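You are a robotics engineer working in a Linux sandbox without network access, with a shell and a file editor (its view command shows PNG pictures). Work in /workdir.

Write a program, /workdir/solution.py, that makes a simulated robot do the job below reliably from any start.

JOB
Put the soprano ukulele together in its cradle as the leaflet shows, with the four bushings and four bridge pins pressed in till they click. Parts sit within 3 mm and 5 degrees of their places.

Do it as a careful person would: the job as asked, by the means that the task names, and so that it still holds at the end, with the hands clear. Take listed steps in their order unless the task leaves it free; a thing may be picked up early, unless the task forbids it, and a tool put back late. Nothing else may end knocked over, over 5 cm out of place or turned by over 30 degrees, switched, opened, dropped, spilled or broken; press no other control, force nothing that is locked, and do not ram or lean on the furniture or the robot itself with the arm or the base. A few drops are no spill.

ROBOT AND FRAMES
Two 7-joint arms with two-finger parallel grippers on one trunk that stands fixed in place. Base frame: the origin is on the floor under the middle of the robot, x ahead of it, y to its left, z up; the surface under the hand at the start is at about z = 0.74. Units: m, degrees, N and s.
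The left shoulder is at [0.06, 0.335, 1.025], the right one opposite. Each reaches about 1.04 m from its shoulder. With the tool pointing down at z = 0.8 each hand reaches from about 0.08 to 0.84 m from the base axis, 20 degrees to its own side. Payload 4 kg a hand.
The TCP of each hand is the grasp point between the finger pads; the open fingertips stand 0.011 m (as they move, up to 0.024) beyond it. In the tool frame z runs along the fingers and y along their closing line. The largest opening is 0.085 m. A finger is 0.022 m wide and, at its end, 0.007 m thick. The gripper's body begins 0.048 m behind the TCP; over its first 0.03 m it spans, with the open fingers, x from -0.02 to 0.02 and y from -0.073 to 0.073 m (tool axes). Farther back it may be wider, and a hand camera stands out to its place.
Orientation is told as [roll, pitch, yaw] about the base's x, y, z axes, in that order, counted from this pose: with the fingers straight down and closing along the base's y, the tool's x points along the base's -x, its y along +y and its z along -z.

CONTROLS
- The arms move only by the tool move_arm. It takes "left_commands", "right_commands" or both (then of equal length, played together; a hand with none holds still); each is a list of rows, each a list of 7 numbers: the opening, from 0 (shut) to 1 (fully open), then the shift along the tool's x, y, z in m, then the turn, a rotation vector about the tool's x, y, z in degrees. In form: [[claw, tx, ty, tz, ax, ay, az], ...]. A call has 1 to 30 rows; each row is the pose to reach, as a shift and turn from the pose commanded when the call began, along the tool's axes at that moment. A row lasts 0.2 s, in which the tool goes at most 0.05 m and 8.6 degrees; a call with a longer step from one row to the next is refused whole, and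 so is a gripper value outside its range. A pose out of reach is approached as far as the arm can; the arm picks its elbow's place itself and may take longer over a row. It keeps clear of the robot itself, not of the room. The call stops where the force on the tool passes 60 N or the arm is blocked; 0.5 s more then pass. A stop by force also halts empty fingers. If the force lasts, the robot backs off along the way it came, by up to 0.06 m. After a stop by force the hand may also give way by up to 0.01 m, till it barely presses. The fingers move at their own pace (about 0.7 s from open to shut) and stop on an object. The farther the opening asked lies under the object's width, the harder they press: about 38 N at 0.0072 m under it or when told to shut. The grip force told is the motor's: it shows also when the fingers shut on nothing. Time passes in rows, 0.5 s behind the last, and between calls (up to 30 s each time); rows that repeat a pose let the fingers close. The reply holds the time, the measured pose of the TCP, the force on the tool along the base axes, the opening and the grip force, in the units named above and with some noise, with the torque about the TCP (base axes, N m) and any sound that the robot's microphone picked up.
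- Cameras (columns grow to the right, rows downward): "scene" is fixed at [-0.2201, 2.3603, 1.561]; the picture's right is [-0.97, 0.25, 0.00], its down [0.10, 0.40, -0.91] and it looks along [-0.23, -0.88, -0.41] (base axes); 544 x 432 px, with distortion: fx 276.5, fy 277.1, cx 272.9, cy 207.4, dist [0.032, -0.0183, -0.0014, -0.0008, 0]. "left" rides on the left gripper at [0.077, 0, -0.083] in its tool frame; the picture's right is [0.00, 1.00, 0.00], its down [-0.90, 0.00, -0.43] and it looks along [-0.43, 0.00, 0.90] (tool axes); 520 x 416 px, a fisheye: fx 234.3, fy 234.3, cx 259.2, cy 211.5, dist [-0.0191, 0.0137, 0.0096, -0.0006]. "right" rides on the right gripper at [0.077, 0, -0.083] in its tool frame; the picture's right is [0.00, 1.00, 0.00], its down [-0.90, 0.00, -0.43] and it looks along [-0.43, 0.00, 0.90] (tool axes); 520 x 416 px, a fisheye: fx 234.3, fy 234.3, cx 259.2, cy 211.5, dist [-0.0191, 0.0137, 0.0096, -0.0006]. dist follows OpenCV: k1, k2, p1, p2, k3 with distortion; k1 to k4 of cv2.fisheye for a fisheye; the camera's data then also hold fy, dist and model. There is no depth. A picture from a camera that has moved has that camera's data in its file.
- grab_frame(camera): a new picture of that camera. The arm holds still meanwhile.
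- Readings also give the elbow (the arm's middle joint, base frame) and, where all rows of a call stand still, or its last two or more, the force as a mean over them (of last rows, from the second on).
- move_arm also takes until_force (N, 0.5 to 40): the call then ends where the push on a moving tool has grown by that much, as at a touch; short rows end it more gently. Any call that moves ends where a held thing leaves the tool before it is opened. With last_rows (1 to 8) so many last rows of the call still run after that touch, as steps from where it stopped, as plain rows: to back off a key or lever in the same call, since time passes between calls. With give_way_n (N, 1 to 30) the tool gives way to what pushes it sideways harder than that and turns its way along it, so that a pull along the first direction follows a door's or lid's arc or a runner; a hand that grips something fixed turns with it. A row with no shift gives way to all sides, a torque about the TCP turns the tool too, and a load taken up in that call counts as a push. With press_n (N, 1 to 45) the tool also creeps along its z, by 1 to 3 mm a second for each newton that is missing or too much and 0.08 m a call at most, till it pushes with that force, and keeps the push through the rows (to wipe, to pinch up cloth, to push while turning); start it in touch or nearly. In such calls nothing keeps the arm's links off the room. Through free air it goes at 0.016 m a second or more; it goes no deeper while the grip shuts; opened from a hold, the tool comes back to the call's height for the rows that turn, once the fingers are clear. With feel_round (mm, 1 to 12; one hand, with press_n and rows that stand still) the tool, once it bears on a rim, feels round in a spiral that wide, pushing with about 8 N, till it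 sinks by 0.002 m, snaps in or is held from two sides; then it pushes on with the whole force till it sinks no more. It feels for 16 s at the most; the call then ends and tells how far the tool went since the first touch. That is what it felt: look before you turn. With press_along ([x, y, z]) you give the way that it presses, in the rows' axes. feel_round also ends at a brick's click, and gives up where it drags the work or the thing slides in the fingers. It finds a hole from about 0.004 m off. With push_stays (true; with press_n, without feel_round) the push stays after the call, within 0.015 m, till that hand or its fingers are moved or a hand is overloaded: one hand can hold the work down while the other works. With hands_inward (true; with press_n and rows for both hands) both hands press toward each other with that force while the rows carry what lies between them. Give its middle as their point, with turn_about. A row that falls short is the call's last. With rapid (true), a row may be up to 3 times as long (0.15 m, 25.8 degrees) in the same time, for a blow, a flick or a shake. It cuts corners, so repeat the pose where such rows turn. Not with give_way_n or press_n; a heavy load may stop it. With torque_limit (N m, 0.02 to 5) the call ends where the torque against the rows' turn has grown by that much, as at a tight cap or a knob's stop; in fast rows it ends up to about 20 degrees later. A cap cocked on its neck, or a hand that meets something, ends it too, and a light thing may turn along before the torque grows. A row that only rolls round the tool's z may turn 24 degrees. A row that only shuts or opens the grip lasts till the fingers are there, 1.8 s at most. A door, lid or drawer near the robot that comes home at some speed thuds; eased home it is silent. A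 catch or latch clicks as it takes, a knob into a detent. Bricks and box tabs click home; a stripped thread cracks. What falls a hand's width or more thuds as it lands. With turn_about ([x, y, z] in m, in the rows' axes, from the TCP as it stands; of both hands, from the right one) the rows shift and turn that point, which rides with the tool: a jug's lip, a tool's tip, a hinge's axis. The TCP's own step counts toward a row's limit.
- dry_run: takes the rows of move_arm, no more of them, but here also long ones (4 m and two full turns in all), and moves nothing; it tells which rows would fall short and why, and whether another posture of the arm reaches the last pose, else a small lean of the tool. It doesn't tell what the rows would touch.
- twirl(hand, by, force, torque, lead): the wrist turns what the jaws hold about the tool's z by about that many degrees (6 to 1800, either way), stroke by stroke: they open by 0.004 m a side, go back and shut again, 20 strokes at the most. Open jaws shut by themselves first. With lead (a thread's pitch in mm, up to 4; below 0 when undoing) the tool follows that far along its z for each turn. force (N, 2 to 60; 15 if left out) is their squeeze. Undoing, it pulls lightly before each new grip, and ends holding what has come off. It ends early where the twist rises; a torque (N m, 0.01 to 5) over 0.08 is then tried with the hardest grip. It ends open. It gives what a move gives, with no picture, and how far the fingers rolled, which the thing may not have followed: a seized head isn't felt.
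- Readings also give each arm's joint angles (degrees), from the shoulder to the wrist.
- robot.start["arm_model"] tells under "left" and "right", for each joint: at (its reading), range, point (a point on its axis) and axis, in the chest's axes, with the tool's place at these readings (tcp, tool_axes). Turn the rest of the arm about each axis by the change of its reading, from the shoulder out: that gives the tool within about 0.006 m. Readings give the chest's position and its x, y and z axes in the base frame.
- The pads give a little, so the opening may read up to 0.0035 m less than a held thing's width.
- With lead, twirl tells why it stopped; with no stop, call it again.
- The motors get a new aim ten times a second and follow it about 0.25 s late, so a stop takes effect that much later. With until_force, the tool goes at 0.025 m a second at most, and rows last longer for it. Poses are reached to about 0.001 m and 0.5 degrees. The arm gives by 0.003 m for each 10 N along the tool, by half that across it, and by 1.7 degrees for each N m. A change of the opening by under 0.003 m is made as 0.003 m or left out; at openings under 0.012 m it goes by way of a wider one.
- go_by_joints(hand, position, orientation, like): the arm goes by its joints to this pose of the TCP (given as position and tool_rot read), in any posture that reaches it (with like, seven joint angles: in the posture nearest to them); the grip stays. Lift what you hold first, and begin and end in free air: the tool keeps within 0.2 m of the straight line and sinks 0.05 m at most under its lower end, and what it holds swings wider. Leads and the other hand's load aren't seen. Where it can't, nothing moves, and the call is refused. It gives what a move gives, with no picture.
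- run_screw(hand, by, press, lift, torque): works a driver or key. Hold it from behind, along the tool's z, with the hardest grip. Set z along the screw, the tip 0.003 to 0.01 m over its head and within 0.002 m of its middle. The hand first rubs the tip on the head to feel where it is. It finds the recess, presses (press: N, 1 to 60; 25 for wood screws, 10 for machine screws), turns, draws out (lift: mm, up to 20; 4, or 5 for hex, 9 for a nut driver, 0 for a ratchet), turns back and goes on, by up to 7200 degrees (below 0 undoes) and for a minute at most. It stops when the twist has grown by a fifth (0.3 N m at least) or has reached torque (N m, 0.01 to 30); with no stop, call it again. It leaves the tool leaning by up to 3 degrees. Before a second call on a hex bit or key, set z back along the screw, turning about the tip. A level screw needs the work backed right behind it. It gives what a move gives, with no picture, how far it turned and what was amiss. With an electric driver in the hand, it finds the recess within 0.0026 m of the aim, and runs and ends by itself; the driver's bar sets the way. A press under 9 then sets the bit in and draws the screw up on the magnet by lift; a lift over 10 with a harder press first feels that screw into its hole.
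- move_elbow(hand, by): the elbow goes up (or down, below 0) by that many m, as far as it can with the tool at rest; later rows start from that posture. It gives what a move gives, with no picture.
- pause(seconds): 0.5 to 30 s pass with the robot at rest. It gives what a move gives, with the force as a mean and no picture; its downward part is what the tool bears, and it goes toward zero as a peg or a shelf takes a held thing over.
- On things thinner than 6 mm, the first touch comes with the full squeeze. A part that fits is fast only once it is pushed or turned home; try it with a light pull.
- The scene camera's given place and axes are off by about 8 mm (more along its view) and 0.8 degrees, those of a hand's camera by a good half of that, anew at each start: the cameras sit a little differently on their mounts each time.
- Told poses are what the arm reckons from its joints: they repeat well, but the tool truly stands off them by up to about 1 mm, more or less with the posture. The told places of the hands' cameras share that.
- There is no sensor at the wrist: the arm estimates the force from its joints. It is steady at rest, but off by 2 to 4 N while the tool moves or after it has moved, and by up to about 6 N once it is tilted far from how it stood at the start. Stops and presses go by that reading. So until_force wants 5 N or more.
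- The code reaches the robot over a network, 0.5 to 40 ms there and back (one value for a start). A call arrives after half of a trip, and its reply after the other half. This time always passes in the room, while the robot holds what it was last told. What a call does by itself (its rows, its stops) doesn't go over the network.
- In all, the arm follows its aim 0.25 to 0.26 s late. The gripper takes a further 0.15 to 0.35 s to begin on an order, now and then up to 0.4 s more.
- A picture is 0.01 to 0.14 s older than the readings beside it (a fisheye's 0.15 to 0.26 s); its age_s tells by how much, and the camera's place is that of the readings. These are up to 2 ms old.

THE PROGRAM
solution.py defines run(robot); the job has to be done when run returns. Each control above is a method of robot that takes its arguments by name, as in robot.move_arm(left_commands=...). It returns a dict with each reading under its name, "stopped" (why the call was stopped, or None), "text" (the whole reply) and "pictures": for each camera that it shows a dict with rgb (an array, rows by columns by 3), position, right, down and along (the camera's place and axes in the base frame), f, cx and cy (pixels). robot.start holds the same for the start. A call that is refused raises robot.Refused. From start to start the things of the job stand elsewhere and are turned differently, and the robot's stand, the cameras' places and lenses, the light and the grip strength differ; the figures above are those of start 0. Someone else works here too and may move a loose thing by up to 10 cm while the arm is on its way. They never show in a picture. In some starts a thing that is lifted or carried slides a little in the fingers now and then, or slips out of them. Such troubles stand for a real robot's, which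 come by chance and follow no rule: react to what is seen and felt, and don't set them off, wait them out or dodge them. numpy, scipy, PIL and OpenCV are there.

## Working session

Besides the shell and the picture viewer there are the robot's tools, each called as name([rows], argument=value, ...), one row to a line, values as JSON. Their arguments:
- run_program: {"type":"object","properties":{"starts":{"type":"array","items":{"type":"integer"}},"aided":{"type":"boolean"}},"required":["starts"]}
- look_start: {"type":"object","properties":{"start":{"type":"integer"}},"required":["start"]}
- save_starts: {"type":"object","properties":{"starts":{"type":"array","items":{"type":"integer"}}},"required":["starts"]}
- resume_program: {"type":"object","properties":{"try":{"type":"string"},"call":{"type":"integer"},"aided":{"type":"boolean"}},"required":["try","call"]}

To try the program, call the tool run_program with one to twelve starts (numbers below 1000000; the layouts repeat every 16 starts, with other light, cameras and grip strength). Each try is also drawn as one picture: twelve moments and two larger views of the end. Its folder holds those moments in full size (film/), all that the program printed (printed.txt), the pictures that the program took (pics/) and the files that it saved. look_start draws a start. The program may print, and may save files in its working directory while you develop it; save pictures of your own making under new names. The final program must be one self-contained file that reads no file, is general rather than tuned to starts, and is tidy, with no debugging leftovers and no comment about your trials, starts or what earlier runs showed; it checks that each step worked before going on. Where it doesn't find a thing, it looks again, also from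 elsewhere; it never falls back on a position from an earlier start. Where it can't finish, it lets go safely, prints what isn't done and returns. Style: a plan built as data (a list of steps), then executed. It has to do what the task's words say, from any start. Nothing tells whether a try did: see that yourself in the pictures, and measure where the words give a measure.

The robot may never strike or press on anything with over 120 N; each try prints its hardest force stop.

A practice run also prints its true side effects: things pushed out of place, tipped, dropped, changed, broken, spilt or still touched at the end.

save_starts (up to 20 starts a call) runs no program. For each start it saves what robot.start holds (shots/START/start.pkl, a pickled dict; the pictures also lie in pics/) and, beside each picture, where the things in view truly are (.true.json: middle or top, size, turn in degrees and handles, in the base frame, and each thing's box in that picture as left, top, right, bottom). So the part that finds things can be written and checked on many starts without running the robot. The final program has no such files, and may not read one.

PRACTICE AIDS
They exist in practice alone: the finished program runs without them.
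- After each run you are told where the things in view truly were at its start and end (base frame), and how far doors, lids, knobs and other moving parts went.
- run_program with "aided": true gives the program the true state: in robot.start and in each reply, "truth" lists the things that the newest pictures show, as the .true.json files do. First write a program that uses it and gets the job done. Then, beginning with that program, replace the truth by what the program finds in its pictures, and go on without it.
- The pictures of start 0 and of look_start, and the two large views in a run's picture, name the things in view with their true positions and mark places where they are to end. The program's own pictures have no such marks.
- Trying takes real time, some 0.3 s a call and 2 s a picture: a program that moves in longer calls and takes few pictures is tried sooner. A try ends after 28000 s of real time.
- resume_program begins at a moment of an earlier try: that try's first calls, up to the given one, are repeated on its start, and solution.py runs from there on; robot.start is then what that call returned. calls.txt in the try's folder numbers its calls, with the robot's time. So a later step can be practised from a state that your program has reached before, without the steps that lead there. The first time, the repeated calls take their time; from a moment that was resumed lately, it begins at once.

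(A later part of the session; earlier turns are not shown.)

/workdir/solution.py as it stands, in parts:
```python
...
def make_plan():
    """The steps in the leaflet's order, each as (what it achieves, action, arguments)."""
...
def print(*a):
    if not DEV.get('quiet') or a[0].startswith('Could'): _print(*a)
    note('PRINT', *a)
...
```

```bash
cd /workdir && ls -dt runs/* | head -3 && uptime && free -m && grep -n "note(" src/*.py | wc -l && awk 'length>120{print FILENAME":"FNR": "length}' src/*.py && head -20 src/10_geometry.py && cat src/90_run.py
```

```text
runs/060_start2
runs/060_start5
runs/060_start8
 22:08:22 up 23:25,  0 users,  load average: 0.00, 0.23, 1.58
               total        used        free      shared  buff/cache   available
Mem:            3984         325        3709          13         146        3658
Swap:              0           0           0
26
src/20_vision.py:180: 123
src/30_shapes.py:49: 123
src/33_kit.py:96: 121
src/40_hand.py:28: 121
src/60_work.py:298: 126
src/60_work.py:567: 124
src/60_work.py:656: 131
import copy
import re
from collections import namedtuple
from contextlib import contextmanager, suppress
from dataclasses import dataclass, field, replace
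from functools import cached_property, reduce
from itertools import combinations, product

import cv2
import numpy as np
from scipy import ndimage, optimize
from scipy.spatial.transform import Rotation


# ---------------------------------------------------------------- geometry

X, Y, Z = np.eye(3)


def pose(position=(0, 0, 0), rotation=np.eye(3)):


# ---------------------------------------------------------------- the plan

def make_plan():
    """The steps in the leaflet's order, each as (what it achieves, action, arguments)."""
    beside, short = (-45, 0, 22), (-60, 0, 22)
    joints = [
        Joint("the neck", NECKS, BODIES, BODY, shift(0, -73.2, 0), entry=39, guided=12, lookout=beside, push_at=-12),
        Joint("the fretboard", FRETBOARDS, NECKS, NECK, shift(0, -171.6, 5), entry=5.6, guided=4.5, lookout=beside,
              push_at=112),
        Joint("the nut", NUTS, NECKS, HEAD, shift(0, -175.05, 7.4), entry=8.6, guided=2.3, drop=5.5),
        *[Joint(f"bushing {n}", BUSHINGS, NECKS, HEAD, shift(x, y, 3.5), entry=15, guided=11, release=1.8, clicks=True)
          for n, (x, y) in enumerate(POSTS, 1)],
        Joint("the bridge", BRIDGES, BODIES, BODY, shift(0, 107, 8), entry=6, guided=2.5, lookout=short),
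        Joint("the saddle", SADDLES, BRIDGES, BRIDGE, shift(0, -6.95, 4.5), entry=5.5, guided=2.5, lookout=short),
        *[Joint(f"pin {n}", PINS, BRIDGES, BRIDGE, shift(x, 5, 4.9) @ turn(Z, 5), entry=16.3, guided=9.2,
                lookout=(0, -12, 28), release=7, clicks=True) for n, x in enumerate(STRINGS[::-1], 1)],
    ]
    return [
        ("find the body", Work.find_body),
        ("tune the left camera", Work.tune_camera, "left"),
        ("look over the left half of the bench", Work.survey, "left"),
        ("tune the right camera", Work.tune_camera, "right"),
        ("look over the right half of the bench", Work.survey, "right"),
        ("find the parts", Work.take_stock),
        ("make way for the neck", Work.make_way, joints[0]),
        *[(f"fit {joint.name}", Work.assemble, joint) for joint in joints],
        ("check the nut and the fretboard", Work.check, joints[2], joints[1]),
        ("check the saddle", Work.check, joints[8]),
        ("take the hands away", Work.stand_clear),
    ]


def attempt(work, what, action, *arguments):
    """Carries out a step, once more if there is hope; tells whether it worked."""
    for _ in range(2):
        try:
            action(work, *arguments)
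            return True
        except Exception as trouble:
            print(f"Could not {what}: {trouble}.")
            with suppress(Trouble):
                work.stand_clear()
            if isinstance(trouble, Stuck):
                break
    return False


def run(robot):
    work, plan = Work(robot), make_plan()
    for number, step in enumerate(plan):
        if not attempt(work, *step):
            print("Not done:", "; ".join(what for what, *_ in plan[number:]))
            return
    print("The ukulele is put together.")
```

```bash
cd /workdir && { printf '"""Puts the soprano ukulele together in its cradle. Lengths are in millimetres, angles in degrees."""\n'; cat src/[0-9]*.py | sed -E '/^\s*note\(/d; s/high = (hand\.feel\(shift\(z=-4\) @ grip\.tool\))/\1/; s/high = (hand\.lower\(shift\(z=-5\) @ tool, 6\))/\1/'; } > solution.py && python3 -m py_compile solution.py && python3 -c "import solution; print(len(solution.make_plan()), 'steps')"; grep -nE "\bnote\(|\bopen\(|truth|pickle|DEV" solution.py; wc -l solution.py
```

```text
23 steps
2152 solution.py
```

run_program(starts=[201])

```text
start 201: the program ran to its end; ended at 1067 s after 712 calls; force stops 0; side effects: none; picture: runs/061_start201/film.png
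truly, at the start (base frame, m): ukulele neck middle [0.728, -0.175, 0.779], turned -90.0 degrees; fretboard middle [0.735, 0.121, 0.765], turned -90.0 degrees; bone nut middle [0.725, -0.365, 0.766], turned -90.0 degrees; bridge middle [0.72, 0.3, 0.765], turned -90.0 degrees; bone saddle middle [0.56, 0.26, 0.766], turned -90.0 degrees; bridge pin middle [0.534, 0.368, 0.743], turned -48.0 degrees; bridge pin middle [0.468, 0.33, 0.743], turned 67.0 degrees; bridge pin middle [0.471, 0.384, 0.743], turned -129.0 degrees; tuner bushing middle [0.53, -0.33, 0.764], turned -90.0 degrees; tuner bushing middle [0.56, -0.375, 0.764], turned -90.0 degrees; tuner bushing middle [0.59, -0.33, 0.764], turned -90.0 degrees; tuner bushing middle [0.62, -0.375, 0.764], turned -90.0 degrees; soprano ukulele body middle [0.583, 0.105, 0.784], turned -90.0 degrees; ukulele workboard middle [0.635, -0.03, 0.767], turned -90.0 degrees
truly, at the end (base frame, m): ukulele neck middle [0.584, -0.144, 0.794], turned -90.0 degrees; fretboard middle [0.585, -0.082, 0.81], turned -90.0 degrees; bone nut middle [0.583, -0.191, 0.81], turned -90.0 degrees; bridge middle [0.582, 0.165, 0.812], turned -88.0 degrees; bone saddle middle [0.582, 0.158, 0.816], turned -88.0 degrees; bridge pin middle [0.601, 0.17, 0.812], turned 117.0 degrees; bridge pin middle [0.575, 0.17, 0.812], turned 118.0 degrees; bridge pin middle [0.562, 0.169, 0.812], turned 51.0 degrees; bridge pin middle [0.588, 0.17, 0.812], turned 94.0 degrees; tuner bushing middle [0.6, -0.223, 0.808], turned -91.0 degrees; tuner bushing middle [0.568, -0.223, 0.808], turned -90.0 degrees; tuner bushing middle [0.6, -0.258, 0.808], turned -90.0 degrees; tuner bushing middle [0.568, -0.258, 0.808], turned -90.0 degrees; yellow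 plug middle [0.385, 0.613, 0.747], turned 168.0 degrees; blue plug middle [0.415, 0.613, 0.747], turned 31.0 degrees; yellow plug middle [0.345, 0.613, 0.747], turned 119.0 degrees
The bridge: it slipped out of the fingers.
The bridge: it is not where it was seen.
The ukulele is put together.
```

View /workdir/runs/061_start201/film.png

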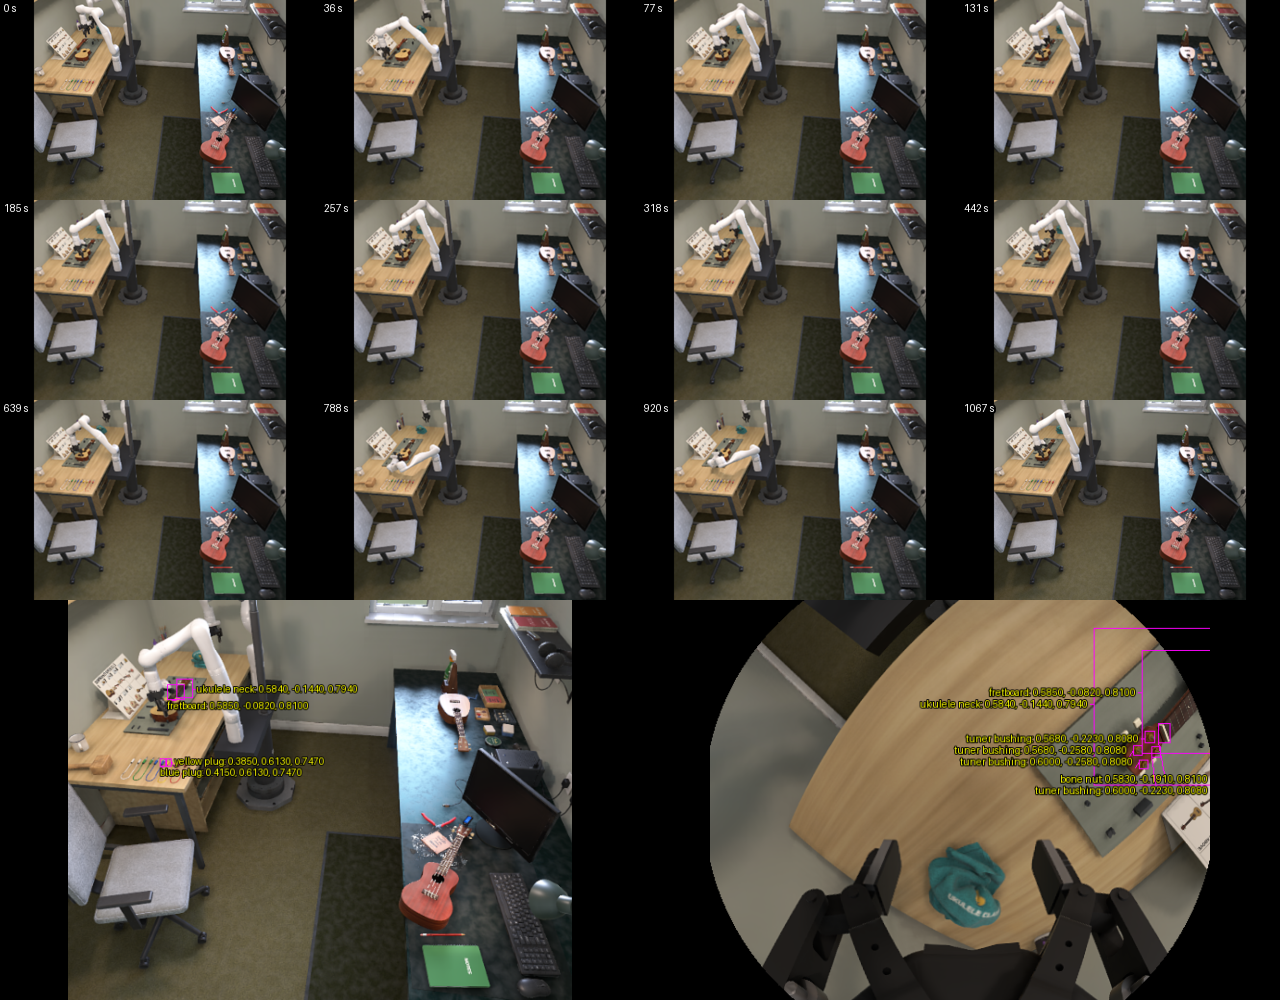

